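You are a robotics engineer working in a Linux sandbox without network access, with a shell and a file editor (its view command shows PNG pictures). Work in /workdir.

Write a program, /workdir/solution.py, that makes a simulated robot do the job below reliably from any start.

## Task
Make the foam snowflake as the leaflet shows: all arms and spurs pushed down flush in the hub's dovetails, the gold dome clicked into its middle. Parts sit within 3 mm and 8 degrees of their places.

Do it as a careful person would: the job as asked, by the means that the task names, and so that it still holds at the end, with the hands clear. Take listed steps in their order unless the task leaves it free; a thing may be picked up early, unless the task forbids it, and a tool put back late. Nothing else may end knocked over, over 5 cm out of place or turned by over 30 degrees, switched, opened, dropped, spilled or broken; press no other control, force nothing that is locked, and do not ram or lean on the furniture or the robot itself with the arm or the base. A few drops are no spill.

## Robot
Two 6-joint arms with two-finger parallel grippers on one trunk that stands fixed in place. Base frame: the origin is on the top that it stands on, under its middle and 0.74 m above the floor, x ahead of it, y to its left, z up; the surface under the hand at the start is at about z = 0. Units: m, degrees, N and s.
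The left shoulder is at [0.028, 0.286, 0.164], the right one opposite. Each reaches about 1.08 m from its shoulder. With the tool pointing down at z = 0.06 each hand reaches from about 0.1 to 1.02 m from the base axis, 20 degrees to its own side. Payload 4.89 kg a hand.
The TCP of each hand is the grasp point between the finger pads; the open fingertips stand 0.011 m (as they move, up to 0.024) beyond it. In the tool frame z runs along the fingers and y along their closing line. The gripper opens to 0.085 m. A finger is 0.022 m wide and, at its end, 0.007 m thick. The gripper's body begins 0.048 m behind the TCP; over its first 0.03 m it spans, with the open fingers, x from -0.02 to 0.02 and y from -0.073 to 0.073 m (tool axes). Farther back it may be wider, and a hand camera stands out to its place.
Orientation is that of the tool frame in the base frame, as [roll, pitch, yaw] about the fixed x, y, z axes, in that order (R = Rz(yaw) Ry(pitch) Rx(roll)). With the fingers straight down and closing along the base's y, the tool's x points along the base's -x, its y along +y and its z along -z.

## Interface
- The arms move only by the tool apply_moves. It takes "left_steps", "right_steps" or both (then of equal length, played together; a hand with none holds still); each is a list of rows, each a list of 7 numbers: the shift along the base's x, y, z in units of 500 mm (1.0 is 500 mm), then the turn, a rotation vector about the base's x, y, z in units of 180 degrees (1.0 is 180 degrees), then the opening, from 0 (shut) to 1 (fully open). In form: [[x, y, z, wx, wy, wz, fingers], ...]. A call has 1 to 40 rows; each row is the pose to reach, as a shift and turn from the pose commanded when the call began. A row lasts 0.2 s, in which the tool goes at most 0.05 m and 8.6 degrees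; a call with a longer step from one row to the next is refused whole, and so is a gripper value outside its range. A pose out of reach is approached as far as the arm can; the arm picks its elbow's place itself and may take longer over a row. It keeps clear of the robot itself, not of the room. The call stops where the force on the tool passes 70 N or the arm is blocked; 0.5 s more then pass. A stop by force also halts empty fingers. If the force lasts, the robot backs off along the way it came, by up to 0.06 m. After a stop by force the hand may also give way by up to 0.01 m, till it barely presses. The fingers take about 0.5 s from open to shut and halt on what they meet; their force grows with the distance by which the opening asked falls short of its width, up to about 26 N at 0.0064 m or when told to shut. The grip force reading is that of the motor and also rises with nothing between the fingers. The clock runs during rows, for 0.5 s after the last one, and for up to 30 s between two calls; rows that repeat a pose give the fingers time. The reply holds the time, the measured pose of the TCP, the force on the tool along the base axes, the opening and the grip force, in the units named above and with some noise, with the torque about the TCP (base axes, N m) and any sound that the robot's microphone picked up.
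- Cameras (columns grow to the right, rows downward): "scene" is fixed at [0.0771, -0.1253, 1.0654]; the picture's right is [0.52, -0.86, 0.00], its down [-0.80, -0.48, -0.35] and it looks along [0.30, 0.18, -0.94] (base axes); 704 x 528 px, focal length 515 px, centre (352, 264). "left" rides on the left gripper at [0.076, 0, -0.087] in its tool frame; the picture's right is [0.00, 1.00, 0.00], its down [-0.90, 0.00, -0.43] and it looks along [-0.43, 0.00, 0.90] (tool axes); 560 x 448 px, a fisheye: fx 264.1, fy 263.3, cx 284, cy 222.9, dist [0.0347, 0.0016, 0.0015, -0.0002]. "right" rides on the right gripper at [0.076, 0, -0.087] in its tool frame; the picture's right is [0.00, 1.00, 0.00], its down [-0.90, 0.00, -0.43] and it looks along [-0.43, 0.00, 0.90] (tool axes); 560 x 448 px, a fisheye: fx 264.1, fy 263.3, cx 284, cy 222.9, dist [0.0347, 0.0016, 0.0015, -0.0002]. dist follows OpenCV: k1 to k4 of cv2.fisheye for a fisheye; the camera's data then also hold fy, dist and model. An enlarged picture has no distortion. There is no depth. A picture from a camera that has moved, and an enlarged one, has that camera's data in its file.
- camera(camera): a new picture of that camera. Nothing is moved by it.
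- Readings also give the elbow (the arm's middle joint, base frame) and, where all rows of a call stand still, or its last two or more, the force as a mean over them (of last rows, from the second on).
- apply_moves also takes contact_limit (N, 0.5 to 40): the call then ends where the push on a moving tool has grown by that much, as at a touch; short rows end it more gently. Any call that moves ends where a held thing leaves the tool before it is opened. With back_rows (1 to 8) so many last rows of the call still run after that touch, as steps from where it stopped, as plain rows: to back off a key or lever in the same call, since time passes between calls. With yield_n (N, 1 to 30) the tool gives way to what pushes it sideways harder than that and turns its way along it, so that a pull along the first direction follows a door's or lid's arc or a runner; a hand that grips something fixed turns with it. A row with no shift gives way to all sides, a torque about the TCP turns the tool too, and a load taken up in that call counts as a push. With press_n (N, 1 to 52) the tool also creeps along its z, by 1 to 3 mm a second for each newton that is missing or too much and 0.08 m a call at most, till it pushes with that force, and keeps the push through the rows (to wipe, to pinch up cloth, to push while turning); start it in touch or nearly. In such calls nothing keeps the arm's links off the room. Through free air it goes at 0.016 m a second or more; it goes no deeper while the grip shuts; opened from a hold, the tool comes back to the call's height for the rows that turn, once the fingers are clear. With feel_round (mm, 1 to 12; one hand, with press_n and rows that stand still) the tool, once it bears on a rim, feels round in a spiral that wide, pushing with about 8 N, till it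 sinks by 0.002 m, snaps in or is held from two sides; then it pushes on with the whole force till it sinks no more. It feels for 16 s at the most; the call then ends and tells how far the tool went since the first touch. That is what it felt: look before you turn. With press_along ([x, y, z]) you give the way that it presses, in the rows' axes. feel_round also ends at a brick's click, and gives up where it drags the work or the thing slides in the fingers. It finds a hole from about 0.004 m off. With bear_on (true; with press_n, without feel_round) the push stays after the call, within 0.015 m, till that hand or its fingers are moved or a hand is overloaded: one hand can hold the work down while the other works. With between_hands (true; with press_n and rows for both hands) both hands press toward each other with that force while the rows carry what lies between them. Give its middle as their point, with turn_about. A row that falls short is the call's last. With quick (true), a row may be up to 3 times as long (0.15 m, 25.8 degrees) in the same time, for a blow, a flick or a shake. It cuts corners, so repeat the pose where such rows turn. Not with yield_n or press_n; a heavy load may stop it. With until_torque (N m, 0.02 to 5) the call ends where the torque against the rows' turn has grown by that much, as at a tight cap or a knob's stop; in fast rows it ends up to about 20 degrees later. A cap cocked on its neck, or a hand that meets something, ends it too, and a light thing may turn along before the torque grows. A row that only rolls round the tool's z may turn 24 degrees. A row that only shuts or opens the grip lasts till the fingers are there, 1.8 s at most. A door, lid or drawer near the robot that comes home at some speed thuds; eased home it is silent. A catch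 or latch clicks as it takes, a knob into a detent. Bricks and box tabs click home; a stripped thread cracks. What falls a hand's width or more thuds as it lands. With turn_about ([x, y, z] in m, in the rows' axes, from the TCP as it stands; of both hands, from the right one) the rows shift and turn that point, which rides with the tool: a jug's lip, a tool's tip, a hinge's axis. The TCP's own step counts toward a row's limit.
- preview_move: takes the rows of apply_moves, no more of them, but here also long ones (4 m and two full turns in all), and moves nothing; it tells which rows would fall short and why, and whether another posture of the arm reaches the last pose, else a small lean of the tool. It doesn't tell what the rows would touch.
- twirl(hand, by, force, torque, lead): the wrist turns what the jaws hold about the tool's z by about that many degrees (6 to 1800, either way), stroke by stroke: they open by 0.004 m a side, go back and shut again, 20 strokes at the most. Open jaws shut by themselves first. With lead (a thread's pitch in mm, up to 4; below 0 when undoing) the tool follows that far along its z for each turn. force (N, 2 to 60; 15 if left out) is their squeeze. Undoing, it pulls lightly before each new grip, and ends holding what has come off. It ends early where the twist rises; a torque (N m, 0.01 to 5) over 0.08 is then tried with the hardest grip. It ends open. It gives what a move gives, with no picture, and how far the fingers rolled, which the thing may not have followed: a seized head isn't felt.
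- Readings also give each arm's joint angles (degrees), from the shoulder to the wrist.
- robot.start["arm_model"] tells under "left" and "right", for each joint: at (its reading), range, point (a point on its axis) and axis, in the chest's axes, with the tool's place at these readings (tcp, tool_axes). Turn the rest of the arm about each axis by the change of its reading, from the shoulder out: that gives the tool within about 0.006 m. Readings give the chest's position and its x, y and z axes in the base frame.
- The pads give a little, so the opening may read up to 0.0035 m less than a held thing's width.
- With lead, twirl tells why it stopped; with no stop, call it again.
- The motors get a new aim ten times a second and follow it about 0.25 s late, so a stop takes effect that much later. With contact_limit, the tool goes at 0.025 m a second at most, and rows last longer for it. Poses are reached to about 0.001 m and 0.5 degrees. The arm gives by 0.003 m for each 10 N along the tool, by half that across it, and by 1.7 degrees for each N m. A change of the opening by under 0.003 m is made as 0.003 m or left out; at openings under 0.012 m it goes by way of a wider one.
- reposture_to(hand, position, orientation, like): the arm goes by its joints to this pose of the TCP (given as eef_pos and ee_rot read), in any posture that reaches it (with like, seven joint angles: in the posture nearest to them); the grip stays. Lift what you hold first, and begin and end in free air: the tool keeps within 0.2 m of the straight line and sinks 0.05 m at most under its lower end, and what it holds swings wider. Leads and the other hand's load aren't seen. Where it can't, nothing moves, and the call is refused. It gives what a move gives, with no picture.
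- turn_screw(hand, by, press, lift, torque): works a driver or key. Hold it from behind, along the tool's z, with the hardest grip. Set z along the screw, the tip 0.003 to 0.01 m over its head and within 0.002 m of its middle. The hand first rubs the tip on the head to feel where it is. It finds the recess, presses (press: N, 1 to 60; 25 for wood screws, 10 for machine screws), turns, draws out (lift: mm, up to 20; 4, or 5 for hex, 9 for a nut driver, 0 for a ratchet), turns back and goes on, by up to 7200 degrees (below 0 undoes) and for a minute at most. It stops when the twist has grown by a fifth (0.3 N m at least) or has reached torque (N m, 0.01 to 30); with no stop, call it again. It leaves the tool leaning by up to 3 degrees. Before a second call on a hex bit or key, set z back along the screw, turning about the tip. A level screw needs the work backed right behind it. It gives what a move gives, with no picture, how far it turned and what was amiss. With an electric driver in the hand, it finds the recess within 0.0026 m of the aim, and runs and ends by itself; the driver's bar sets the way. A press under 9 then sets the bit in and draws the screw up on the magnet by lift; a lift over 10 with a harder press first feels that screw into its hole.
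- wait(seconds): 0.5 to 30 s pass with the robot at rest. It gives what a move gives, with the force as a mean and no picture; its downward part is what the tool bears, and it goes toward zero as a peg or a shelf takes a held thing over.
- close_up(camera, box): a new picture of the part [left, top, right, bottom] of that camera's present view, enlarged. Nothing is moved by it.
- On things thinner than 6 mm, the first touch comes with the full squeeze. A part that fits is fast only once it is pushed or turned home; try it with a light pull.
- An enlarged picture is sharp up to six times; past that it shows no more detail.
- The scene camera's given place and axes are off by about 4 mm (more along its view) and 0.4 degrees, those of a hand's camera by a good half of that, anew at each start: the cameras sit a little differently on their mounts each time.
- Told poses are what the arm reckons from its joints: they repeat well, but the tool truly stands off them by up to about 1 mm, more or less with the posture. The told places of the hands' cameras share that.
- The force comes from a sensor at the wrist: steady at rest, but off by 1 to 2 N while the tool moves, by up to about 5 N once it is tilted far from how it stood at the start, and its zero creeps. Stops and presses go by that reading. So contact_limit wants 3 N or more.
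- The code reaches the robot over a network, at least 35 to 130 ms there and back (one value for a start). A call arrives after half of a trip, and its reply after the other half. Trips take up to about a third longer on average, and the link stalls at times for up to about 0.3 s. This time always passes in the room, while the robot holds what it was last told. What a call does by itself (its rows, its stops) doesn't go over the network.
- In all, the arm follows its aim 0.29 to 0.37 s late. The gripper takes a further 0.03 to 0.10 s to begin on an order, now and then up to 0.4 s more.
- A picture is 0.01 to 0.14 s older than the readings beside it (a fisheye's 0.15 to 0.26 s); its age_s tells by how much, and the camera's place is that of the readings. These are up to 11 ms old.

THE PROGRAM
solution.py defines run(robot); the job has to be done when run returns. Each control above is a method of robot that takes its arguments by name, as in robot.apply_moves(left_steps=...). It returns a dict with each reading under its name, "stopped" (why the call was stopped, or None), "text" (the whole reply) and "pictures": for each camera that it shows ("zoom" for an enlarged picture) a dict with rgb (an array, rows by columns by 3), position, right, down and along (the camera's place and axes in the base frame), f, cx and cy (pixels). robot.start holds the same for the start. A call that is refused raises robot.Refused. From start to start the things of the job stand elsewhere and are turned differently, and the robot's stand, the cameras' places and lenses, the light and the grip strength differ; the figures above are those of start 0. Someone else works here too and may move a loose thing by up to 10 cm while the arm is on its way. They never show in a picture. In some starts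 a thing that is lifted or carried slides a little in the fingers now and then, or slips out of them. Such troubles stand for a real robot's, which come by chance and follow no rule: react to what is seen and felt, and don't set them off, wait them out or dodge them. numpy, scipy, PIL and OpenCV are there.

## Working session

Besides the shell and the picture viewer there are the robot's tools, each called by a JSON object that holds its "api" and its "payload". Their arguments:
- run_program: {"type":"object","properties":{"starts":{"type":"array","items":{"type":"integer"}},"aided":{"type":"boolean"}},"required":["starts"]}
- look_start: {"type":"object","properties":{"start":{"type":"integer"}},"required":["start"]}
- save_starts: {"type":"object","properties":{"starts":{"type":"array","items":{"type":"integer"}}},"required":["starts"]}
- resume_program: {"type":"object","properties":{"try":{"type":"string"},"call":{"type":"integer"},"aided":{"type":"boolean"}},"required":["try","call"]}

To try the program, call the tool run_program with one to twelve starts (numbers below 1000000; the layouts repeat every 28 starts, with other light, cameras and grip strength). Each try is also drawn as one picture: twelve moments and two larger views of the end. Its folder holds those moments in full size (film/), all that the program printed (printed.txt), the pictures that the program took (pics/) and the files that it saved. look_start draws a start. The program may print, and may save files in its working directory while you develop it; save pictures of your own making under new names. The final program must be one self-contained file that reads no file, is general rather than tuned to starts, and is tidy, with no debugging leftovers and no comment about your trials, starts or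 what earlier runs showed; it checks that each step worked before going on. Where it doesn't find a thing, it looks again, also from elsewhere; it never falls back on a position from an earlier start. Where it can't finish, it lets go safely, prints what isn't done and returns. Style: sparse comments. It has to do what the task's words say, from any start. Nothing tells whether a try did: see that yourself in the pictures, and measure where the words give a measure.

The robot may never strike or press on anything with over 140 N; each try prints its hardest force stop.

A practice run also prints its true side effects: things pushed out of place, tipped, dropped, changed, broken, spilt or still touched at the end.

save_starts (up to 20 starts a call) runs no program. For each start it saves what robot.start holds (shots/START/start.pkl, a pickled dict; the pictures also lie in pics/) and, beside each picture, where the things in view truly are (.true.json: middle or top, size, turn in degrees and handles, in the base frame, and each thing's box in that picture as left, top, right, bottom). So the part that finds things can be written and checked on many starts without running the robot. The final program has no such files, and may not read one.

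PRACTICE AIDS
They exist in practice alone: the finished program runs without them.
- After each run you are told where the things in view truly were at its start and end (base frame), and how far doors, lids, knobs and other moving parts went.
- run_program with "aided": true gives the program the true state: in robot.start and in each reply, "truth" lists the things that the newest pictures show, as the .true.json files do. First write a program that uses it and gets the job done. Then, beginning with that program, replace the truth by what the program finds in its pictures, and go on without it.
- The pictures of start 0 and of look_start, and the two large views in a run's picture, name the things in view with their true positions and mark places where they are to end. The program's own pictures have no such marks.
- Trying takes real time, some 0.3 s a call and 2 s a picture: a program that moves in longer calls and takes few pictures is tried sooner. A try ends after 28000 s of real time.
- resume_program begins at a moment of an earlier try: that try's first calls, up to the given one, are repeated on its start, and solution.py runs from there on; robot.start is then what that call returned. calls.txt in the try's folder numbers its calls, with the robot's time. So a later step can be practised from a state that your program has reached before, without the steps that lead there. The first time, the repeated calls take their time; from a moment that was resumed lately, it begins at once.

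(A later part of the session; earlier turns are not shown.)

View /tmp/m.png

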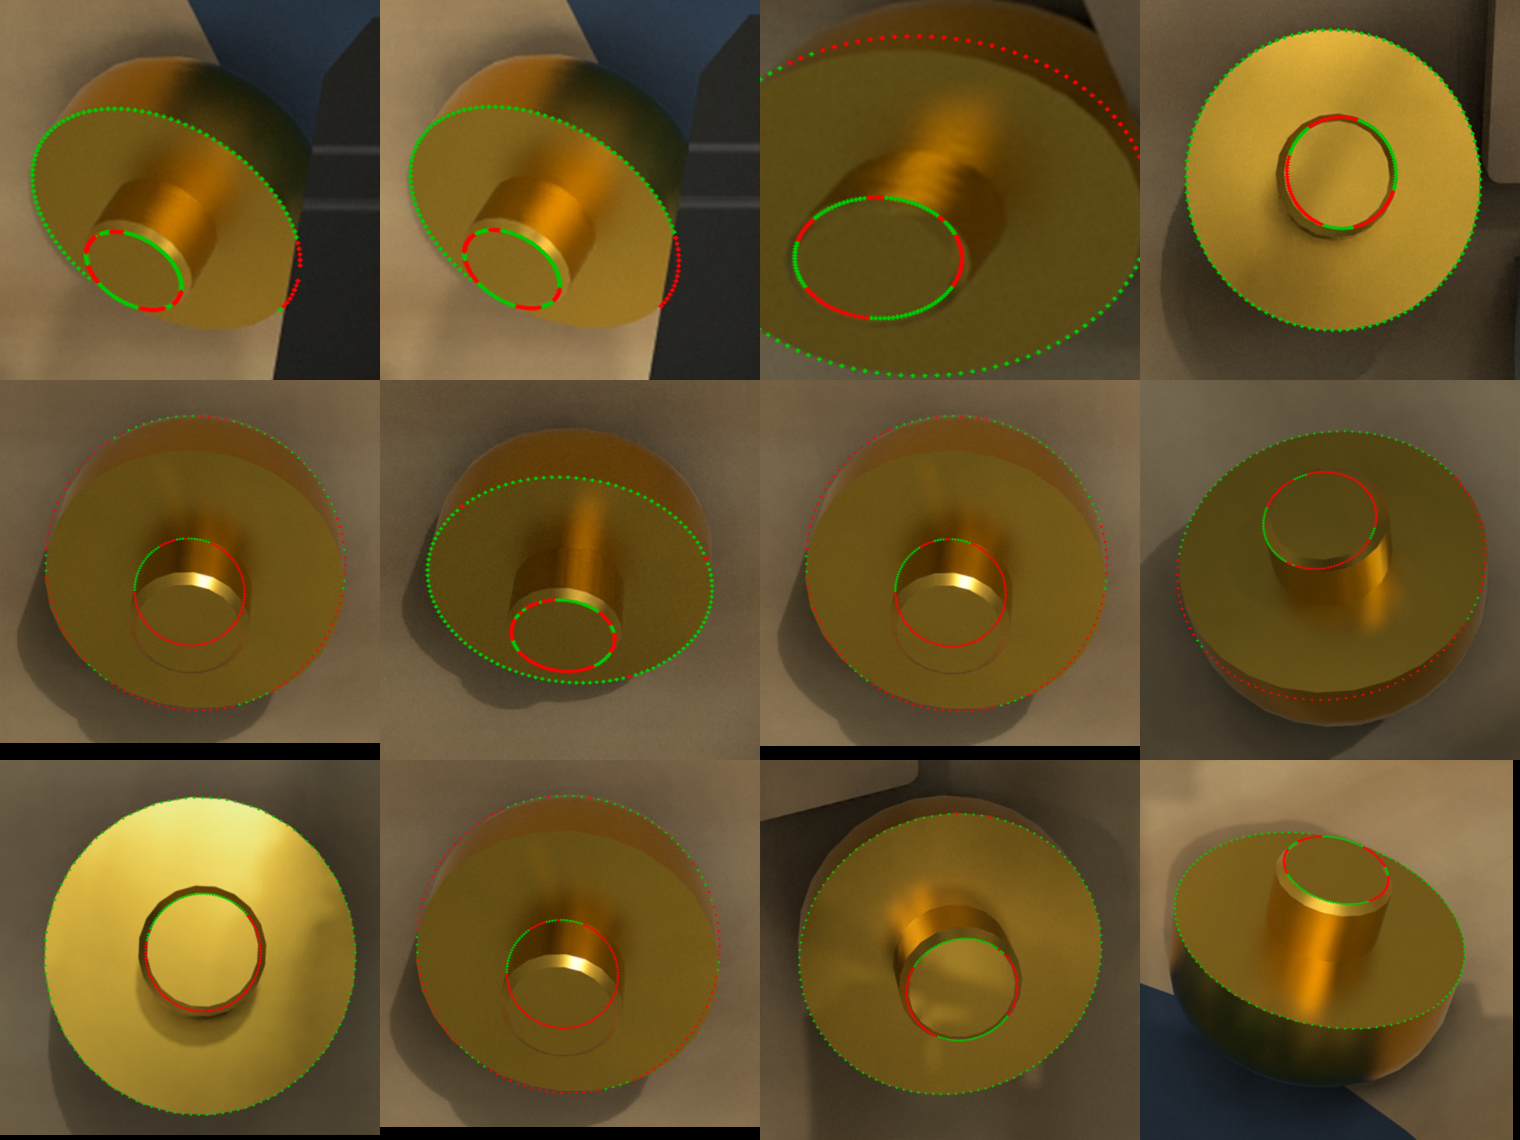

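```bash
cd /workdir; ls; wc -l src/*; cat src/a_geom.py
```

```text
dev
pics
runs
shots
solution.py
src
start0
  281 src/a_geom.py
  229 src/b_view.py
  204 src/c_hand.py
  111 src/d_world.py
  243 src/e_plan.py
  581 src/f_job.py
 1649 total
"""Assembles the foam snowflake: spurs, then arms, then the dome, guided by the hand cameras."""
import copy
import functools
import itertools
from collections import Counter
from dataclasses import dataclass, field

import cv2
import numpy as np
from scipy.spatial.transform import Rotation

MM = 0.001
THICK = 20 * MM
BOARD = 12 * MM
HUB_RIM = 55.5 * MM
FLAKE_RADIUS = 142 * MM
FULL_OPENING = 85 * MM


# ---------------------------------------------------------------- poses (4x4 matrices)

def pose(rot=None, pos=(0, 0, 0)):
    m = np.eye(4)
    if rot is not None:
        m[:3, :3] = rot
    m[:3, 3] = pos
    return m


def shift(x=0.0, y=0.0, z=0.0):
    return pose(None, (x, y, z))


def turn(axis, degrees):
    return pose(Rotation.from_euler(axis, degrees, degrees=True).as_matrix())


def twist(v):
    return pose(Rotation.from_rotvec(v[3:]).as_matrix(), v[:3])


def untwist(m):
    return np.r_[m[:3, 3], Rotation.from_matrix(m[:3, :3]).as_rotvec()]


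def inv(m):
    return pose(m[:3, :3].T, -m[:3, :3].T @ m[:3, 3])


def apply(m, pts):
    return np.asarray(pts) @ m[:3, :3].T + m[:3, 3]


def unit(v):
    return v / (np.linalg.norm(v, axis=-1, keepdims=True) + 1e-12)


def heading(m):
    return np.degrees(np.arctan2(m[1, 0], m[0, 0]))


def tilt(m):
    return np.degrees(np.arccos(np.clip(m[2, 2], -1, 1)))


def level(x, y, z, yaw):
    return shift(x, y, z) @ turn("z", yaw)


def moved_to(m, point):
    return pose(m[:3, :3], point)


def backed(tool, distance):
    return tool @ shift(z=-distance)


def gap_between(a, b):
    """Distance (m) and angle (degrees) between two poses."""
    d = untwist(inv(a) @ b)
    return np.linalg.norm(d[:3]), np.degrees(np.linalg.norm(d[3:]))


def spread(shift_mm, turn_deg):
    """Standard deviations of a pose along and about its own axes."""
    return np.r_[np.broadcast_to(shift_mm, 3) * MM, np.radians(np.broadcast_to(turn_deg, 3))]


# ---------------------------------------------------------------- shapes

class Box:
    """A box between two corners (mm), with points on its surface."""

    def __init__(self, a, b, spacing=20):
        self.lo, self.hi = np.minimum(a, b) * MM, np.maximum(a, b) * MM
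        counts = np.ceil(np.abs(np.subtract(a, b)) / spacing).astype(int) + 1
        grid = np.stack(np.meshgrid(*map(np.linspace, self.lo, self.hi, counts)), -1).reshape(-1, 3)
        self.hull = grid[self.distance(grid) > -1e-9]

    def distance(self, pts):
        return np.maximum(self.lo - pts, pts - self.hi).max(-1)


class Prism:
    """A flat part: an outline (mm) extruded about z = 0. `cap` is the outline of its faces where bevelled."""
    CELL = 0.2 * MM
    BEVEL = 1.5 * MM

    def __init__(self, outline, cap=None, hole=None):
        self.half = THICK / 2
        self.scale = np.ones(3)
        self.slope = 0.0 if cap is None else MM / self.BEVEL
        self.outline = np.array(outline, float) * MM
        rings = [(self.outline, self.outline if cap is None else np.array(cap, float) * MM)]
        if hole is not None:
            rings.append((np.array(hole, float)[::-1] * MM,) * 2)
        self.lo = np.r_[self.outline.min(0), -self.half]
        self.hi = np.r_[self.outline.max(0), self.half]
        self.middle = (self.lo + self.hi) / 2
        self._make_field([ring for ring, _ in rings])
        self._make_edges(rings)
        self.hull = np.r_[[[*p, z] for p in self.outline for z in self.lo[2:] * [1, -1]], self.points[::4]]

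    def _make_field(self, rings):
        self.origin = self.lo[:2] - 30 * MM
        size = np.ceil((self.hi[:2] + 30 * MM - self.origin) / self.CELL).astype(int)
        mask = np.zeros(size[::-1], np.uint8)
        cv2.fillPoly(mask, [np.round((r - self.origin) / self.CELL * 16).astype(np.int32) for r in rings], 1, shift=4)
        inner = cv2.distanceTransform(mask, cv2.DIST_L2, 5)
        self.field = (cv2.distanceTransform(1 - mask, cv2.DIST_L2, 5) - np.maximum(inner - 1, 0)) * self.CELL

    def _make_edges(self, rings):
        rows = []

        def add(a, b, face1, face2):
            length = np.linalg.norm(b - a)
            if length > 1.5 * MM:
                count = max(1, int((length - MM) / (1.3 * MM)))
                for s in 0.5 * MM + (np.arange(count) + 0.5) / count * (length - MM):
                    rows.append([a + (b - a) * s / length, (b - a) / length, face1, face2])

        for ring, cap in rings:
            along = unit(np.roll(ring, -1, 0) - ring)
            side = np.c_[along[:, 1], -along[:, 0], np.zeros(len(ring))]
            inset = np.linalg.norm(cap - ring, axis=1) > 0
            for i in range(len(ring)):
                j = (i + 1) % len(ring)
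                for up in (-1, 1):
                    top, face = np.array([0, 0, up]), side[i]
                    if inset[i] and inset[j]:
                        face = unit(side[i] * self.BEVEL + top * (side[i, :2] @ (ring[i] - cap[i])))
                        z = up * (self.half - self.BEVEL)
                        add(np.r_[ring[i], z], np.r_[ring[j], z], face, side[i])
                    add(np.r_[cap[i], up * self.half], np.r_[cap[j], up * self.half], top, face)
                z = self.half - self.BEVEL * inset[i]
                add(np.r_[ring[i], -z], np.r_[ring[i], z], side[i], side[i - 1])
        self.points, self.tangents, self.face1, self.face2 = np.array(rows, float).transpose(1, 0, 2)

    def distance(self, pts):
        """Signed distance from the surface, valid up to 30 mm."""
        pts = pts / self.scale
        cell = np.rint((pts[..., :2] - self.origin) / self.CELL).astype(int)
        flat = self.field[np.clip(cell[..., 1], 0, self.field.shape[0] - 1),
                          np.clip(cell[..., 0], 0, self.field.shape[1] - 1)]
        over = np.abs(pts[..., 2]) - self.half
        return np.maximum(flat + self.slope * (pts[..., 0] < 0) * np.clip(over + self.BEVEL, 0, self.BEVEL), over)

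    def edges(self, eye, faint=False):
        """Edge points and tangents that face a camera at `eye`; the bevels' creases count as faint."""
        sight = unit(eye - self.points)
        one, two = (sight * self.face1).sum(1), (sight * self.face2).sum(1)
        low, sharp = np.minimum(one, two), (self.face1 * self.face2).sum(1) < (0.85 if faint else 0.3)
        keep = (np.maximum(one, two) > 0.03) & ((low < 0) | (sharp & (low > 0.03)))
        return self.points[keep], self.tangents[keep]

    def squashed(self, ratio):
        """The same part, narrowed by a grip."""
        other = copy.copy(self)
        other.scale = np.array([1, ratio, 1])
        other.points, other.tangents = self.points * other.scale, unit(self.tangents * other.scale)
        other.face1, other.face2 = unit(self.face1 / other.scale), unit(self.face2 / other.scale)
        return other


class Dome:
    """The centre dome, with its origin where the peg meets the body."""
    RADIUS, SKIRT, CAP, PEG_RADIUS, PEG = np.array([21.5, 9.7, 12.3, 8.5, 10]) * MM
    LEANING, OVERTURNED = 36, 161  # its tilt when it rests on rim and peg, and on its cap

    def __init__(self):
        rise = np.radians(np.linspace(0, 88, 30))
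        body = [(self.RADIUS, 0), *zip(self.RADIUS * np.cos(rise), self.SKIRT + self.CAP * np.sin(rise))]
        peg = [(self.PEG_RADIUS, 0), (self.PEG_RADIUS, MM - self.PEG), (self.PEG_RADIUS - MM, -self.PEG)]
        around = np.radians(np.arange(0, 360, 3))
        self.clouds = [np.array([[r * np.cos(a), r * np.sin(a), z] for r, z in profile for a in around])
                       for profile in (body, peg)]
        self.hull = np.concatenate(self.clouds)[::7]
        self.lo, self.hi = self.hull.min(0), self.hull.max(0)
        self.middle = np.array([0, 0, 8 * MM])
        rings = np.r_[self.clouds[0][:len(around)], self.clouds[1][-len(around):]]
        self.underside = rings, unit(np.cross([0, 0, 1], rings))

    def distance(self, pts):
        r, z = np.linalg.norm(pts[..., :2], axis=-1), pts[..., 2]
        body = np.maximum(np.hypot(r, np.maximum(z - self.SKIRT, 0) * self.RADIUS / self.CAP) - self.RADIUS, -z)
        return np.minimum(body, np.maximum(r - self.PEG_RADIUS, np.abs(z) - self.PEG))

    def edges(self, eye, faint=False):
        """Points and tangents of the outline seen from `eye`; from below, those of the rim and the peg's end."""
        sight = unit(self.middle - eye)
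        if sight[2] > 0.35:
            return self.underside
        across = np.linalg.svd(sight[None])[2][1:]
        points, tangents = [], []
        for cloud in self.clouds:
            flat = (cloud - eye) @ across.T / ((cloud - eye) @ sight)[:, None]
            ring = cloud[cv2.convexHull(np.float32(flat * 1000), returnPoints=False)[:, 0]]
            for a, b in zip(ring, np.roll(ring, -1, 0)):
                count = max(1, int(np.linalg.norm(np.cross(b - a, sight)) / MM))
                points += [a + (b - a) * (i + 0.5) / count for i in range(count)]
                tangents += [unit(b - a)] * count
        return np.array(points), np.array(tangents)


def hides(shape, at, pts, eye):
    """Which of the points does the shape, at pose `at`, hide from the eye?"""
    back = inv(at)
    start = apply(back, pts)
    ray = unit(apply(back, eye) - start) + 1e-9
    a, b = (shape.lo - start) / ray, (shape.hi - start) / ray
    near, far = np.maximum(np.minimum(a, b).max(1), 0.5 * MM), np.maximum(a, b).min(1)
    hit = far > near
    steps = near[hit, None] + (far - near)[hit, None] * np.linspace(0.02, 0.98, 20)
    hit[hit] = (shape.distance(start[hit, None] + ray[hit, None] * steps[..., None]) < -0.1 * MM).any(1)
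    return hit


def distances(pts, obstacles):
    """Each point's distance from the nearest of the (shape, pose) pairs."""
    return np.min([shape.distance(apply(inv(at), pts)) for shape, at in obstacles], axis=0)


def from_segment(pts, a, b):
    share = np.clip((pts - a) @ (b - a) / ((b - a) @ (b - a)), 0, 1)
    return np.linalg.norm(pts - a - share[:, None] * (b - a), axis=1)


def mirrored(half):
    """A counter-clockwise outline from its upper half, given from tail to tip."""
    return [(x, -y) for x, y in half] + list(half[-2::-1])


def dovetailed(end, neck, body):
    """A part whose bevelled tail has these half widths at its end and its neck."""
    return Prism(mirrored([(-14, end), (0, neck)] + body),
                 mirrored([(-13, end - 1.03 - (end - neck) / 14), (0, neck - 1.03)] + body))


def twig(root, centre):
    """A round-ended branch of an arm's outline."""
    arc = np.radians(52 + np.linspace(90, -90, 7))
    return [root[0], *(centre + 4.5 * np.c_[np.cos(arc), np.sin(arc)]).tolist(), root[1]]


def hub_shape():
    outline = []
    for k in range(12):
        floor, mouth = (9.39, 6.2) if k % 2 else (5.86, 3.85)
        tooth = [(55.5, -mouth), (41.55, -floor), (41.55, floor), (55.5, mouth), (55.5, 55.5 * np.tan(np.pi / 12))]
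        outline += list(np.array(tooth) @ turn("z", 30 * k)[:2, :2].T)
    return Prism(outline, hole=[10.29 * turn("z", 60 * k)[:2, 0] for k in range(6)])


# Arms and spurs have their origin between the shoulders and x towards the tip.
SHAPES = {
    "hub": hub_shape(),
    "dome": Dome(),
    "spur": dovetailed(5.5, 3.45, [(0, 6), (12, 8), (24, 8), (40, 0)]),
    "arm": dovetailed(9, 5.8, [(0, 9), *twig([(34.35, 8.07), (45.55, 7.77)], (50.75, 22.35)),
                               *twig([(57.8, 7.44), (69, 7.14)], (69.3, 15.2)), (74, 7), (86, 0)]),
}
```

```bash
cd /workdir; cat src/b_view.py
```

```text
# ---------------------------------------------------------------- pictures and model fitting

class View:
    """A picture with its camera; `mount` corrects the camera's told pose."""

    def __init__(self, pic, mount=np.eye(4), blockers=()):
        self.pic = pic
        self.rgb = np.ascontiguousarray(pic["rgb"][..., :3])
        self.size = np.array(self.rgb.shape[1::-1])
        axes = Rotation.from_matrix(np.column_stack([pic["right"], pic["down"], pic["along"]])).as_matrix()
        self.at = pose(axes, pic["position"]) @ mount
        self.eye = self.at[:3, 3]
        self.focal = np.array([pic["f"], pic.get("fy", pic["f"])])
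        self.centre = np.array([pic["cx"], pic["cy"]]) - 0.5
        self.fisheye = pic.get("model") == "fisheye"
        self.blockers = list(blockers)
        self._smooth = {}

    def project(self, pts):
        p = (np.asarray(pts) - self.eye) @ self.at[:3, :3]
        if not self.fisheye:
            return p[..., :2] / np.maximum(p[..., 2:], 1e-3) * self.focal + self.centre
        r = np.linalg.norm(p[..., :2], axis=-1, keepdims=True) + 1e-12
        angle = np.arctan2(r, p[..., 2:])
        bent = angle * np.polyval([*self.pic["dist"][::-1], 1], angle ** 2)
        return p[..., :2] / r * bent * self.focal + self.centre

    def inside(self, uv, margin=3):
        framed = ((uv >= margin) & (uv <= self.size - 1 - margin)).all(-1)
        return framed & (np.linalg.norm((uv - self.centre) / self.focal, axis=-1) < 1.08)

    def pixels_per_m(self, point):
        return self.focal[0] / np.linalg.norm(point - self.eye)

    def smooth(self, sigma):
        if sigma not in self._smooth:
            self._smooth[sigma] = cv2.GaussianBlur(self.rgb.astype(np.float32), (0, 0), sigma)
        return self._smooth[sigma]

    def sample(self, uv, sigma=0.8):
        uv = np.asarray(uv, np.float32)
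        return cv2.remap(self.smooth(sigma), uv[..., 0], uv[..., 1], cv2.INTER_LINEAR, borderMode=cv2.BORDER_REPLICATE)

    def visible_edges(self, shape, at, others=(), every=1, faint=False):
        pts, tangents = (a[::every] for a in shape.edges(apply(inv(at), self.eye), faint))
        world = apply(at, pts)
        keep = self.inside(self.project(world))
        for other in [(shape, at), *others, *self.blockers]:
            keep[keep] = ~hides(*other, world[keep], self.eye)
        return pts[keep], tangents[keep]

    def project_edges(self, at, pts, tangents):
        uv = self.project(apply(at, pts))
        return uv, unit(self.project(apply(at, pts + tangents * 0.2 * MM)) - uv)

    def find_edges(self, at, pts, tangents, reach):
        """Looks across each model edge for colour steps: pixels, normals, and each step's offset and strength."""
        uv, along = self.project_edges(at, pts, tangents)
        normal = np.c_[-along[:, 1], along[:, 0]]
        step = max(1.0, reach / 12)
        offsets = np.arange(-np.ceil(reach / step) - 2, np.ceil(reach / step) + 3) * step
        line = uv[:, None] + normal[:, None] * offsets[:, None]
        sigma = 0.8 if step < 1.5 else 1.6
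        rails = [self.sample(line + along[:, None] * side * 2 * step, sigma) for side in (-1, 0, 1)]
        profile = sum(rails) / 3
        slope = np.linalg.norm(profile[:, 2:] - profile[:, :-2], axis=2)
        across = np.linalg.norm(rails[2] - rails[0], axis=2)[:, 2:-2] / 2
        gain = 130 / (profile[:, 2:-2].mean(2) + 40)
        before, peak, after = slope[:, :-2], slope[:, 1:-1], slope[:, 2:]
        strength = np.where((peak > before) & (peak >= after) & (across < 0.6 * peak), peak, 0)
        fine = 0.5 * (after - before) / np.maximum(2 * peak - before - after, 1e-6)
        return uv, normal, offsets[2:-2] + np.clip(fine, -0.5, 0.5) * step, np.clip((strength - 3) * gain / 26, 0, 1)


def match_edges(offset, weight, expected, width):
    """For each edge point the best colour step near its expected offset, with a robust weight."""
    merit = weight / (1 + ((offset - expected[:, None]) / width) ** 2) ** 2
    best = merit.argmax(1)
    rows = np.arange(len(best))
    return offset[rows, best], merit[rows, best]


def fit(view, shape, at, reaches, prior=None, others=()):
    """Moves a shape until its edges meet the picture's. `reaches` are search distances in mm, coarse to fine,
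    `prior` is a pose with its spread. Returns the pose and the share of its edges that were found."""
    anchor, sigma = prior or (at, spread(30, 40))
    scale = view.pixels_per_m(apply(at, shape.middle))
    for reach in reaches:
        pts, tangents = view.visible_edges(shape, at, others, 2 if reach > 1 else 1, faint=reach < 2)
        if len(pts) < 15:
            return at, 0.0
        reach = max(reach * MM * scale, 2.5)
        uv, normal, offset, weight = view.find_edges(at, pts, tangents, reach)

        def moved(m):
            return ((view.project(apply(m, pts)) - uv) * normal).sum(1)

        jac = np.column_stack([moved(at @ twist(d)) for d in np.eye(6) * 1e-5]) / 1e-5
        for width in reach * np.array([1, 0.7, 0.5, 0.35, 0.35]):
            now = moved(at)
            found, merit = match_edges(offset, weight, now, width)
            w = merit / (0.5 * width + 1) ** 2
            lhs = jac.T @ (jac * w[:, None]) + np.diag(sigma ** -2.0)
            rhs = jac.T @ (w * (found - now)) - untwist(inv(anchor) @ at) / sigma ** 2
            at = at @ twist(np.linalg.solve(lhs, rhs))
    return at, support(view, shape, at, others)


def support(view, shape, at, others=()):
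    """The share of a shape's visible edges that the picture shows."""
    pts, tangents = view.visible_edges(shape, at, others)
    if len(pts) < 20:
        return 0.0
    _, _, offset, weight = view.find_edges(at, pts, tangents, 3)
    return float((np.minimum(weight * 4, 1) * (np.abs(offset) < 1.3)).max(1).mean())


# ---------------------------------------------------------------- finding things

# The logarithm of blue over red.
BLUENESS = {"spur": (0.33, 2), "arm": (-0.25, 0.3), "dome": (-9, -0.85)}


def edge_bins(view, shape, at, scale, every):
    """A shape's edge points in the picture shrunk by `scale`, and which of eight directions they run in."""
    uv, along = view.project_edges(at, *view.visible_edges(shape, at, every=every))
    return np.int32((uv + 0.5) * scale), np.rint(np.arctan2(along[:, 1], along[:, 0]) * 8 / np.pi).astype(int) % 8


def edge_maps(view, scale, known):
    """Edge strength for each direction, without the edges of known things."""
    small = cv2.resize(view.rgb, None, fx=scale, fy=scale, interpolation=cv2.INTER_AREA)
    small = cv2.GaussianBlur(np.log(small.astype(np.float32) + 20), (0, 0), 0.7)
    gy, gx = np.gradient(small, axis=(0, 1))
    slopes = [np.linalg.norm(gy * np.cos(a) - gx * np.sin(a), axis=2) for a in np.arange(8) * np.pi / 8]
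    maps = [np.float32(np.clip((slopes[k] - 1.5 * slopes[k - 4] - 0.01) / 0.07, 0, 1)) for k in range(8)]
    for thing in known:
        for cell, k in zip(*edge_bins(view, *thing, scale, 1)):
            for near in (k - 1, k, k - 7):
                cv2.circle(maps[near], cell.tolist(), 2, 0, -1)
    return [cv2.GaussianBlur(cv2.dilate(m, None), (0, 0), 1) for m in maps]


def search(view, shape, guesses, reach, count, known=()):
    """Slides each guessed pose level by up to `reach` mm to where it meets most edges; returns the best ones."""
    middle = apply(guesses[0], shape.middle)
    per_mm = view.pixels_per_m(middle) * MM
    scale = min(1.0, 1 / per_mm)
    r = int(reach * per_mm * scale)
    maps = [np.pad(m, (r, r + 1)) for m in edge_maps(view, scale, known)]
    found = []
    for at in guesses:
        cells, bins = edge_bins(view, shape, at, scale, 3)
        if len(cells) < 15:
            continue
        total = sum(maps[k][v:v + 2 * r + 1, u:u + 2 * r + 1] for k, (u, v) in zip(bins, cells))
        best = np.array(np.unravel_index(total.argmax(), total.shape))[::-1]
        probes = view.project(apply(at, shape.middle) + np.diag([MM, MM, 0]))
        slide = np.linalg.solve((probes[:2] - probes[2]).T, (best - r) / scale) * MM
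        found.append((total.max() / (len(cells) + 3), shift(*slide) @ at))
    return sorted(found, key=lambda item: -item[0])[:count]


class TopView:
    """A wide picture redrawn as seen from above, in log colours."""
    CELL = 1.5 * MM

    def __init__(self, view, known=()):
        span = np.arange(-0.36, 0.36, self.CELL)
        self.grid = np.stack(np.meshgrid(view.eye[0] + span, view.eye[1] + span, [28 * MM]), -1)[:, :, 0]
        uv = view.project(self.grid)
        self.colour = np.log(view.sample(uv) + 8)
        cover = np.zeros(view.rgb.shape[:2], np.uint8)
        for shape, at in [*known, *view.blockers]:
            cv2.fillConvexPoly(cover, cv2.convexHull(np.int32(view.project(apply(at, shape.hull)))), 1)
        cover = cv2.remap(cv2.dilate(cover, None, iterations=2), np.float32(uv), None, cv2.INTER_NEAREST)
        self.free = view.inside(uv) & (cover == 0)

    def disc(self, radius):
        return cv2.getStructuringElement(cv2.MORPH_ELLIPSE, (2 * int(radius / self.CELL) + 1,) * 2)

    def bright_discs(self, count=3):
        """Where something as large as the hub stands out white from a dark ground."""
        white = self.colour.min(2)
        inner, ring = np.float32(self.disc(38 * MM)), np.float32(self.disc(80 * MM))
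        cv2.circle(ring, (len(ring) // 2,) * 2, int(60 * MM / self.CELL), 0, -1)
        inside, around = (cv2.filter2D(white, -1, kernel / kernel.sum()) for kernel in (inner, ring))
        contrast = (inside - around) * self.free
        peaks = (contrast == cv2.dilate(contrast, self.disc(30 * MM))) & (contrast > 0.2)
        return self.grid[peaks][np.argsort(-contrast[peaks])[:count]]

    def blobs(self):
        """Patches with the colour and size of a part, as (kind, place)."""
        bright = cv2.morphologyEx(self.colour[..., 2], cv2.MORPH_TOPHAT, self.disc(24 * MM)) > 0.18
        blueness = self.colour[..., 2] - self.colour[..., 0]
        for kind, least, most in (("spur", 200, 3000), ("arm", 500, 8000), ("dome", 400, 3500)):
            low, high = BLUENESS[kind]
            mask = self.free & (blueness > low) & (blueness < high) & (bright | (kind == "dome"))
            count, labels = cv2.connectedComponents(cv2.morphologyEx(np.uint8(mask), cv2.MORPH_OPEN, np.ones((3, 3))))
            areas = np.bincount(labels.ravel()) * (self.CELL / MM) ** 2
            for label in range(1, count):
                if least < areas[label] < most:
                    yield kind, self.grid[labels == label].mean(0)


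def colour_fits(view, kind, at):
    """Has the picture this part's colour where the part would be?"""
    shape = SHAPES[kind]
    inner = apply(at, shape.middle + 0.6 * (shape.hull - shape.middle))
    inner = inner[shape.distance(apply(inv(at), inner)) < 0]
    for blocker in view.blockers:
        inner = inner[~hides(*blocker, inner, view.eye)]
    if len(inner) == 0:
        return False
    red, _, blue = np.log(view.sample(view.project(inner)[None])[0] + 8).T
    return BLUENESS[kind][0] < np.median(blue - red) < BLUENESS[kind][1]


def ways_to_lie(kind, spot):
    """Poses that a part with its middle at the spot may have, in groups to be tried one after the other."""
    if kind == "dome":
        groups = [(30, [0], [Dome.OVERTURNED]), (360, [0], [0]), (30, [0], [Dome.LEANING, 90])]
    else:
        groups = [(10, [0], [0]), (15, [0, -22, 22], [0, -25, 25, 90])]
    for step, pitches, rolls in groups:
        yield [shift(*spot) @ turn("ZYX", angles) @ shift(*-SHAPES[kind].middle)
               for angles in itertools.product(range(0, 360, step), pitches, rolls)]
```

```bash
cd /workdir; cat src/c_hand.py src/d_world.py
```

```text
# ---------------------------------------------------------------- the arms

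class Setback(Exception):
    """A step did not work out, and the scene has to be looked at again."""


def fingertip(opening):
    """How far the fingertips stand beyond the TCP."""
    return (np.sqrt(57.15 ** 2 - (opening / MM / 2 - 5.5) ** 2) - 32.56) * MM


@functools.lru_cache(maxsize=None)
def finger_boxes(opening_mm):
    tip, face = fingertip(opening_mm * MM) / MM, opening_mm / 2
    return [Box((-width, side * face, tip - start), (width, side * (face + thickness), tip - end), spacing)
            for side in (-1, 1)
            for width, thickness, start, end, spacing in
            ((11, 7, 0, 37, 4), (7.5, 13, 7, 37, 4), (11, 19, 32, 48, 8), (14, 33, 46, 75, 11))]


PALM = Box((-20, -73, -56), (20, 73, -100))
HOUSING = [Box((-20, -73, -48), (20, 73, -100)), Box((-40, -40, -90), (40, 40, -185)),
           Box((-58, -25, -86), (103, 25, -135))]
HOUSING_POINTS = np.concatenate([box.hull for box in HOUSING])


@functools.lru_cache(maxsize=None)
def finger_points(opening_mm):
    return np.concatenate([box.hull for box in finger_boxes(opening_mm)])


class Hand:
    """One arm with its gripper and camera."""
    SHOULDER_HEIGHT, UPPER_ARM, FOREARM = 0.164, 0.425, 0.392
    WRIST_OFFSET, WRIST_LENGTH, TOOL_LENGTH = 0.134, 0.1, 0.242
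    ROLL_LIMIT = np.radians(164)

    def __init__(self, robot, name, readings):
        self.robot, self.name, self.readings = robot, name, readings
        self.side = 1 if name == "left" else -1
        self.base = np.array([0.06, 0.42 * self.side, 0])
        self.aim = self.at
        self.opening = FULL_OPENING
        self.mount = np.eye(4)
        self.calibrated = False
        self.load = None
        self.depth_errors = dict.fromkeys(SHAPES, 0.0)
        self.heard = ""
        self.wide = self.wide_from = None

    @property
    def at(self):
        rot = Rotation.from_euler("xyz", self.readings[self.name + "_ee_rot"], degrees=True)
        return pose(rot.as_matrix(), self.readings[self.name + "_eef_pos"])

    @property
    def gap(self):
        return self.readings[self.name + "_finger_gap"]

    @property
    def force(self):
        return np.array(self.readings[self.name + "_wrist_force"])

    def wrist_axes(self, wrist, along):
        """The axis of the arm's pitch joints, and that of the wrist's middle joint."""
        x, y, _ = wrist - self.base
        swing = np.arctan2(y, x) + self.side * np.arcsin(min(self.WRIST_OFFSET / np.hypot(x, y), 1))
        across = np.array([-np.sin(swing), np.cos(swing), 0])
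        return across, unit(np.cross(along, across))

    def posture(self, at):
        """A tool pose as the wrist's bearing and reach, the TCP's height, the tool's lean in x and y, and its roll."""
        out, along = at[:3, 0], at[:3, 2]
        wrist = at[:3, 3] - self.TOOL_LENGTH * along
        back = -self.wrist_axes(wrist, along)[1]
        x, y, _ = wrist - self.base
        return np.array([np.arctan2(y, x), np.hypot(x, y), at[2, 3], along[0], along[1],
                         np.arctan2(np.cross(back, out) @ along, back @ out)])

    def tool_pose(self, posture):
        bearing, reach, height, lean_x, lean_y, roll = posture
        along = np.array([lean_x, lean_y, -np.sqrt(1 - lean_x ** 2 - lean_y ** 2)])
        wrist = self.base + reach * np.array([np.cos(bearing), np.sin(bearing), 0])
        back = -self.wrist_axes(wrist, along)[1]
        out = back * np.cos(roll) + np.cross(along, back) * np.sin(roll)
        x, y, _ = wrist + self.TOOL_LENGTH * along
        return pose(np.column_stack([out, np.cross(along, out), along]), [x, y, height])

    def wrist_points(self, at):
        wrist = at[:3, 3] - self.TOOL_LENGTH * at[:3, 2]
        across, ahead = self.wrist_axes(wrist, at[:3, 2])
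        knee = wrist - self.WRIST_LENGTH * ahead
        return np.array([wrist, wrist + 0.03 * ahead, knee, knee + self.side * self.WRIST_OFFSET * across])

    def self_room(self, at, opening):
        """How far the wrist and the gripper keep from this arm's base, shoulder and upper arm."""
        wrist, _, knee, forearm_end = self.wrist_points(at)
        out = unit(forearm_end - knee)
        top = self.base + [0, 0, self.SHOULDER_HEIGHT]
        shoulder = top - self.WRIST_OFFSET * out
        span = np.linalg.norm(knee - shoulder)
        cos = np.clip((self.UPPER_ARM ** 2 + span ** 2 - self.FOREARM ** 2) / (2 * span * self.UPPER_ARM), -1, 1)
        upper_arm = cos * (knee - shoulder) + np.sqrt(1 - cos ** 2) * np.cross(knee - shoulder, self.side * out)
        capsules = [(top - [0, 0, 0.1], top + [0, 0, 0.02], 0.06), (shoulder - 0.024 * out, top, 0.06),
                    (shoulder, shoulder + self.UPPER_ARM * unit(upper_arm), 0.052)]
        thick = np.r_[np.linspace(forearm_end + 0.013 * out, knee - 0.1 * (wrist - knee), 6),
                      np.linspace(knee, wrist, 4), apply(at, np.linspace([0, 0, -0.26], [0, 0, -0.095], 6))]
        thin = apply(at, np.r_[finger_points(round(opening / MM))[::3], [[0.083, 0, -0.095]]])
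        return min(min(from_segment(thick, a, b).min() - 0.04, from_segment(thin, a, b).min()) - radius
                   for a, b, radius in capsules)

    def reaches(self, at, opening=30 * MM, margin=48 * MM):
        if at[2, 2] > -0.5:
            return False
        _, reach, _, _, _, roll = self.posture(at)
        tool_ends = apply(at, [[0, 0, 0], [0, 0, -self.TOOL_LENGTH]])
        from_other = np.linalg.norm((tool_ends - self.base * [1, -1, 1])[:, :2], axis=1).min()
        return (0.17 < reach < 0.85 and from_other > 0.3 and abs(roll) < self.ROLL_LIMIT
                and (reach > 0.42 or self.self_room(at, opening) > margin))

    def sweep(self, start, goal):
        """Poses from start to goal that keep away from the arm's base and from the end of its roll."""
        a, b = self.posture(start), self.posture(goal)
        count = max(gap_between(start, goal)[0] / 0.04, (np.linalg.norm((b - a)[3:]) + abs(b[0] - a[0])) / 0.14)
        return [self.tool_pose(p) for p in np.linspace(a, b, int(count) + 2)[1:-1]] + [goal]

    def offsets(self, path):
        """The poses as shifts and turns from the commanded one, in the units of the robot's rows."""
        here, spin, rows = self.aim, np.zeros(3), []
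        for at in path:
            short = Rotation.from_matrix(at[:3, :3] @ here[:3, :3].T).as_rotvec() / np.pi
            spin = min(short, short - 2 * unit(short), key=lambda v: np.linalg.norm(v - spin))
            rows.append(np.r_[(at[:3, 3] - here[:3, 3]) / 0.5, spin])
        return rows

    def steps(self, rows):
        return {self.name + "_steps": [[*map(float, row), float(self.opening / FULL_OPENING)] for row in rows]}

    def can_follow(self, path):
        path = path[::-1][::len(path) // 40 + 1][::-1]
        try:
            reply = self.robot.preview_move(**self.steps(self.offsets(path)))
        except self.robot.Refused as why:
            log("preview refused", why)  #D
            return False
        if "every row is in reach" not in reply["text"]: log("preview", self.name, reply["text"][:400])  #D
        return "every row is in reach" in reply["text"]

    def follow(self, path, opening=None, step=48 * MM, rest=1, limit=None):
        """Goes through the poses, until the push has grown by `limit`. Returns why it was stopped, or None."""
        if opening is not None:
            self.opening = opening
        rows = [np.zeros(6)]
        for end in self.offsets(path):
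            change = end - rows[-1]
            count = max(np.linalg.norm(change[:3]) * 0.5 / step, np.linalg.norm(change[3:]) * 180 / 8.4)
            rows += list(np.linspace(rows[-1], end, int(count) + 2)[1:])
        rows = rows[1:] + rows[-1:] * rest
        if len(rows) > 40 or max(np.linalg.norm(row[3:]) for row in rows) > 0.95:
            if len(path) == 1:
                path = [self.aim @ twist(untwist(inv(self.aim) @ path[0]) / 2), path[0]]
            half = len(path) // 2
            return self.follow(path[:half], None, step, 0, limit) or self.follow(path[half:], None, step, rest, limit)
        reply = self.robot.apply_moves(**self.steps(rows), **({"contact_limit": limit} if limit else {}))
        self.readings.update(reply)
        self.aim = self.at if reply["stopped"] or gap_between(self.at, path[-1])[0] > 8 * MM else path[-1]
        self.heard += " ".join(line for line in reply["text"].splitlines() if line.startswith("heard"))
        logmove(self, path[-1], reply)  #D
        return reply["stopped"]

    def go(self, path, opening=None, rest=1):
        """A move through free air, after which the commanded pose lies within half a motor step of the measured one."""
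        stopped = self.follow(path, opening, rest=rest)
        at, half_step = self.at, spread(0.55, 0.5)
        lag = np.r_[self.aim[:3, 3] - at[:3, 3], untwist(self.aim @ inv(at))[3:]]
        lag = twist(np.clip(lag, -half_step, half_step))
        self.aim = pose(lag[:3, :3] @ at[:3, :3], at[:3, 3] + lag[:3, 3])
        distance, angle = gap_between(at, path[-1])
        if stopped or distance > 15 * MM or angle > 5:
            raise Setback(stopped or "the arm fell short")

    def grip(self, opening):
        self.follow([self.aim], opening, rest=3)

    def view(self, pic):
        boxes = [*finger_boxes(max(round(self.gap / MM) - 2, 0)), PALM]
        keep(self, pic)  #D
        return View(pic, self.mount, [(box, self.at) for box in boxes])

    def picture(self):
        self.wide, self.wide_from = self.robot.camera(camera=self.name)["pictures"][self.name], self.at
        return self.view(self.wide)

    def close_up(self, points):
        """An enlarged picture that shows these points."""
        if self.wide is None:
            self.picture()
        wide = View(self.wide, self.mount)
        uv = wide.project(apply(self.wide_from @ inv(self.at), points))
        lo = np.clip(uv.min(0) - 8, 0, wide.size - 40)
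        hi = np.clip(uv.max(0) + 8, lo + 40, wide.size)
        return self.view(self.robot.close_up(camera=self.name, box=[int(v) for v in (*lo, *hi)])["pictures"]["zoom"])


# ---------------------------------------------------------------- what is where

FLIP = turn("y", 180)
DOME_SLOT = 12
SLOTS = {"spur": range(0, 12, 2), "arm": range(1, 12, 2), "dome": [DOME_SLOT]}

# The kit's fixed parts, from the point of the table under the hub.
TABLE = Box((-900, -1500, -50), (1500, 1500, 0), 1000)
KIT_BOARD = Box((-158, -410, 0), (362, 410, 12), 100)
DOME_HOLDER = Box((112, -222, 12), (156, -178, 22), 10)
LEAFLET, LEAFLET_AT = Box((0, -212, 0), (20, 212, 330)), shift(0.161, 0, BOARD) @ turn("y", 36)
WALL = Box((400, -1500, 0), (900, 1500, 1000), 1000)


def kind_of(slot):
    return next(kind for kind, slots in SLOTS.items() if slot in slots)


def in_hub(slot):
    """A seated part's pose in the hub's frame."""
    return shift(z=THICK / 2) if slot == DOME_SLOT else turn("z", 30 * slot) @ shift(HUB_RIM + 0.6 * MM)


@dataclass(eq=False)
class Part:
    kind: str
    at: np.ndarray
    moves: int = 0

    @property
    def shape(self):
        return SHAPES[self.kind]

    @property
    def middle(self):
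        return apply(self.at, self.shape.middle)

    @property
    def on_side(self):
        return self.kind != "dome" and abs(self.at[2, 1]) > abs(self.at[2, 2])


class World:
    def __init__(self):
        self.kit = self.hub = None
        self.seated = set()
        self.loose = []

    def seat(self, slot):
        return self.hub @ in_hub(slot)

    def free_slots(self, kind):
        return [slot for slot in SLOTS[kind] if slot not in self.seated]

    def next_kind(self):
        return next((kind for kind in SLOTS if self.free_slots(kind)), None)

    def leaflet(self):
        return [] if self.kit is None else [(LEAFLET, self.kit @ LEAFLET_AT)]

    def fixtures(self):
        kit = [] if self.kit is None else [(box, self.kit) for box in (KIT_BOARD, DOME_HOLDER, WALL)]
        return [(TABLE, np.eye(4)), *kit, *self.leaflet()]

    def placed(self, without=None):
        return [(SHAPES[kind_of(slot)], self.seat(slot)) for slot in self.seated if slot != without]

    def flake(self):
        return [] if self.hub is None else [(SHAPES["hub"], self.hub), *self.placed()]

    def things(self, without=None):
        """The hub and all parts, apart from one loose part."""
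        return self.flake() + [(part.shape, part.at) for part in self.loose if part is not without]

    def near(self, point, radius, without=None):
        return [(shape, at) for shape, at in self.things(without) if np.linalg.norm(at[:3, 3] - point) < radius + 0.09]

    def room(self, hand, at, opening, without=None):
        """The least room round the hand at this pose, less what its bulkier parts should keep."""
        obstacles = self.fixtures() + self.near(at[:3, 3], 0.2, without)
        fingers = apply(at, finger_points(round(opening / MM)))
        return min(distances(fingers, obstacles).min(),
                   distances(fingers, self.leaflet() or obstacles).min() - 3 * MM,
                   distances(apply(at, HOUSING_POINTS), obstacles).min() - 7 * MM,
                   distances(hand.wrist_points(at), self.fixtures()).min() - 85 * MM)

    def over_board(self, pts, margin):
        local = apply(inv(self.kit), pts)[:, :2]
        return ((local > KIT_BOARD.lo[:2] + margin) & (local < KIT_BOARD.hi[:2] - margin)).all(1)

    def height_over_ground(self, shape, at):
        pts = apply(at, shape.hull)
        return (pts[:, 2] - BOARD * self.over_board(pts, 7 * MM)).min()

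    def settled(self, kind, at, eye):
        """A seen pose, put face up and, if it lies level, moved along the line of sight onto what bears it."""
        if kind != "dome" and (at[2, 1] if abs(at[2, 1]) > abs(at[2, 2]) else at[2, 2]) < 0:
            at = at @ turn("x", 180)
        part = Part(kind, at)
        flat = level(*part.middle, heading(at)) @ turn("x", 90 * part.on_side) @ shift(*-part.shape.middle)
        ground = BOARD * self.over_board([part.middle], -3 * MM)[0]
        height, sight = apply(flat, part.shape.hull)[:, 2].min() - ground, part.middle - eye
        if gap_between(flat, at)[1] > (8 if part.on_side else 3):
            return at
        for rise, tolerance in ((0, 14 if kind == "dome" else 11), (Dome.PEG, 7), (THICK, 7)):
            resting = shift(*(sight * (rise - height) / sight[2])) @ flat
            if distances(apply(resting, part.shape.hull), self.flake()).min() > -4 * MM:
                return resting if abs(height - rise) < tolerance * MM else at
        return at
```

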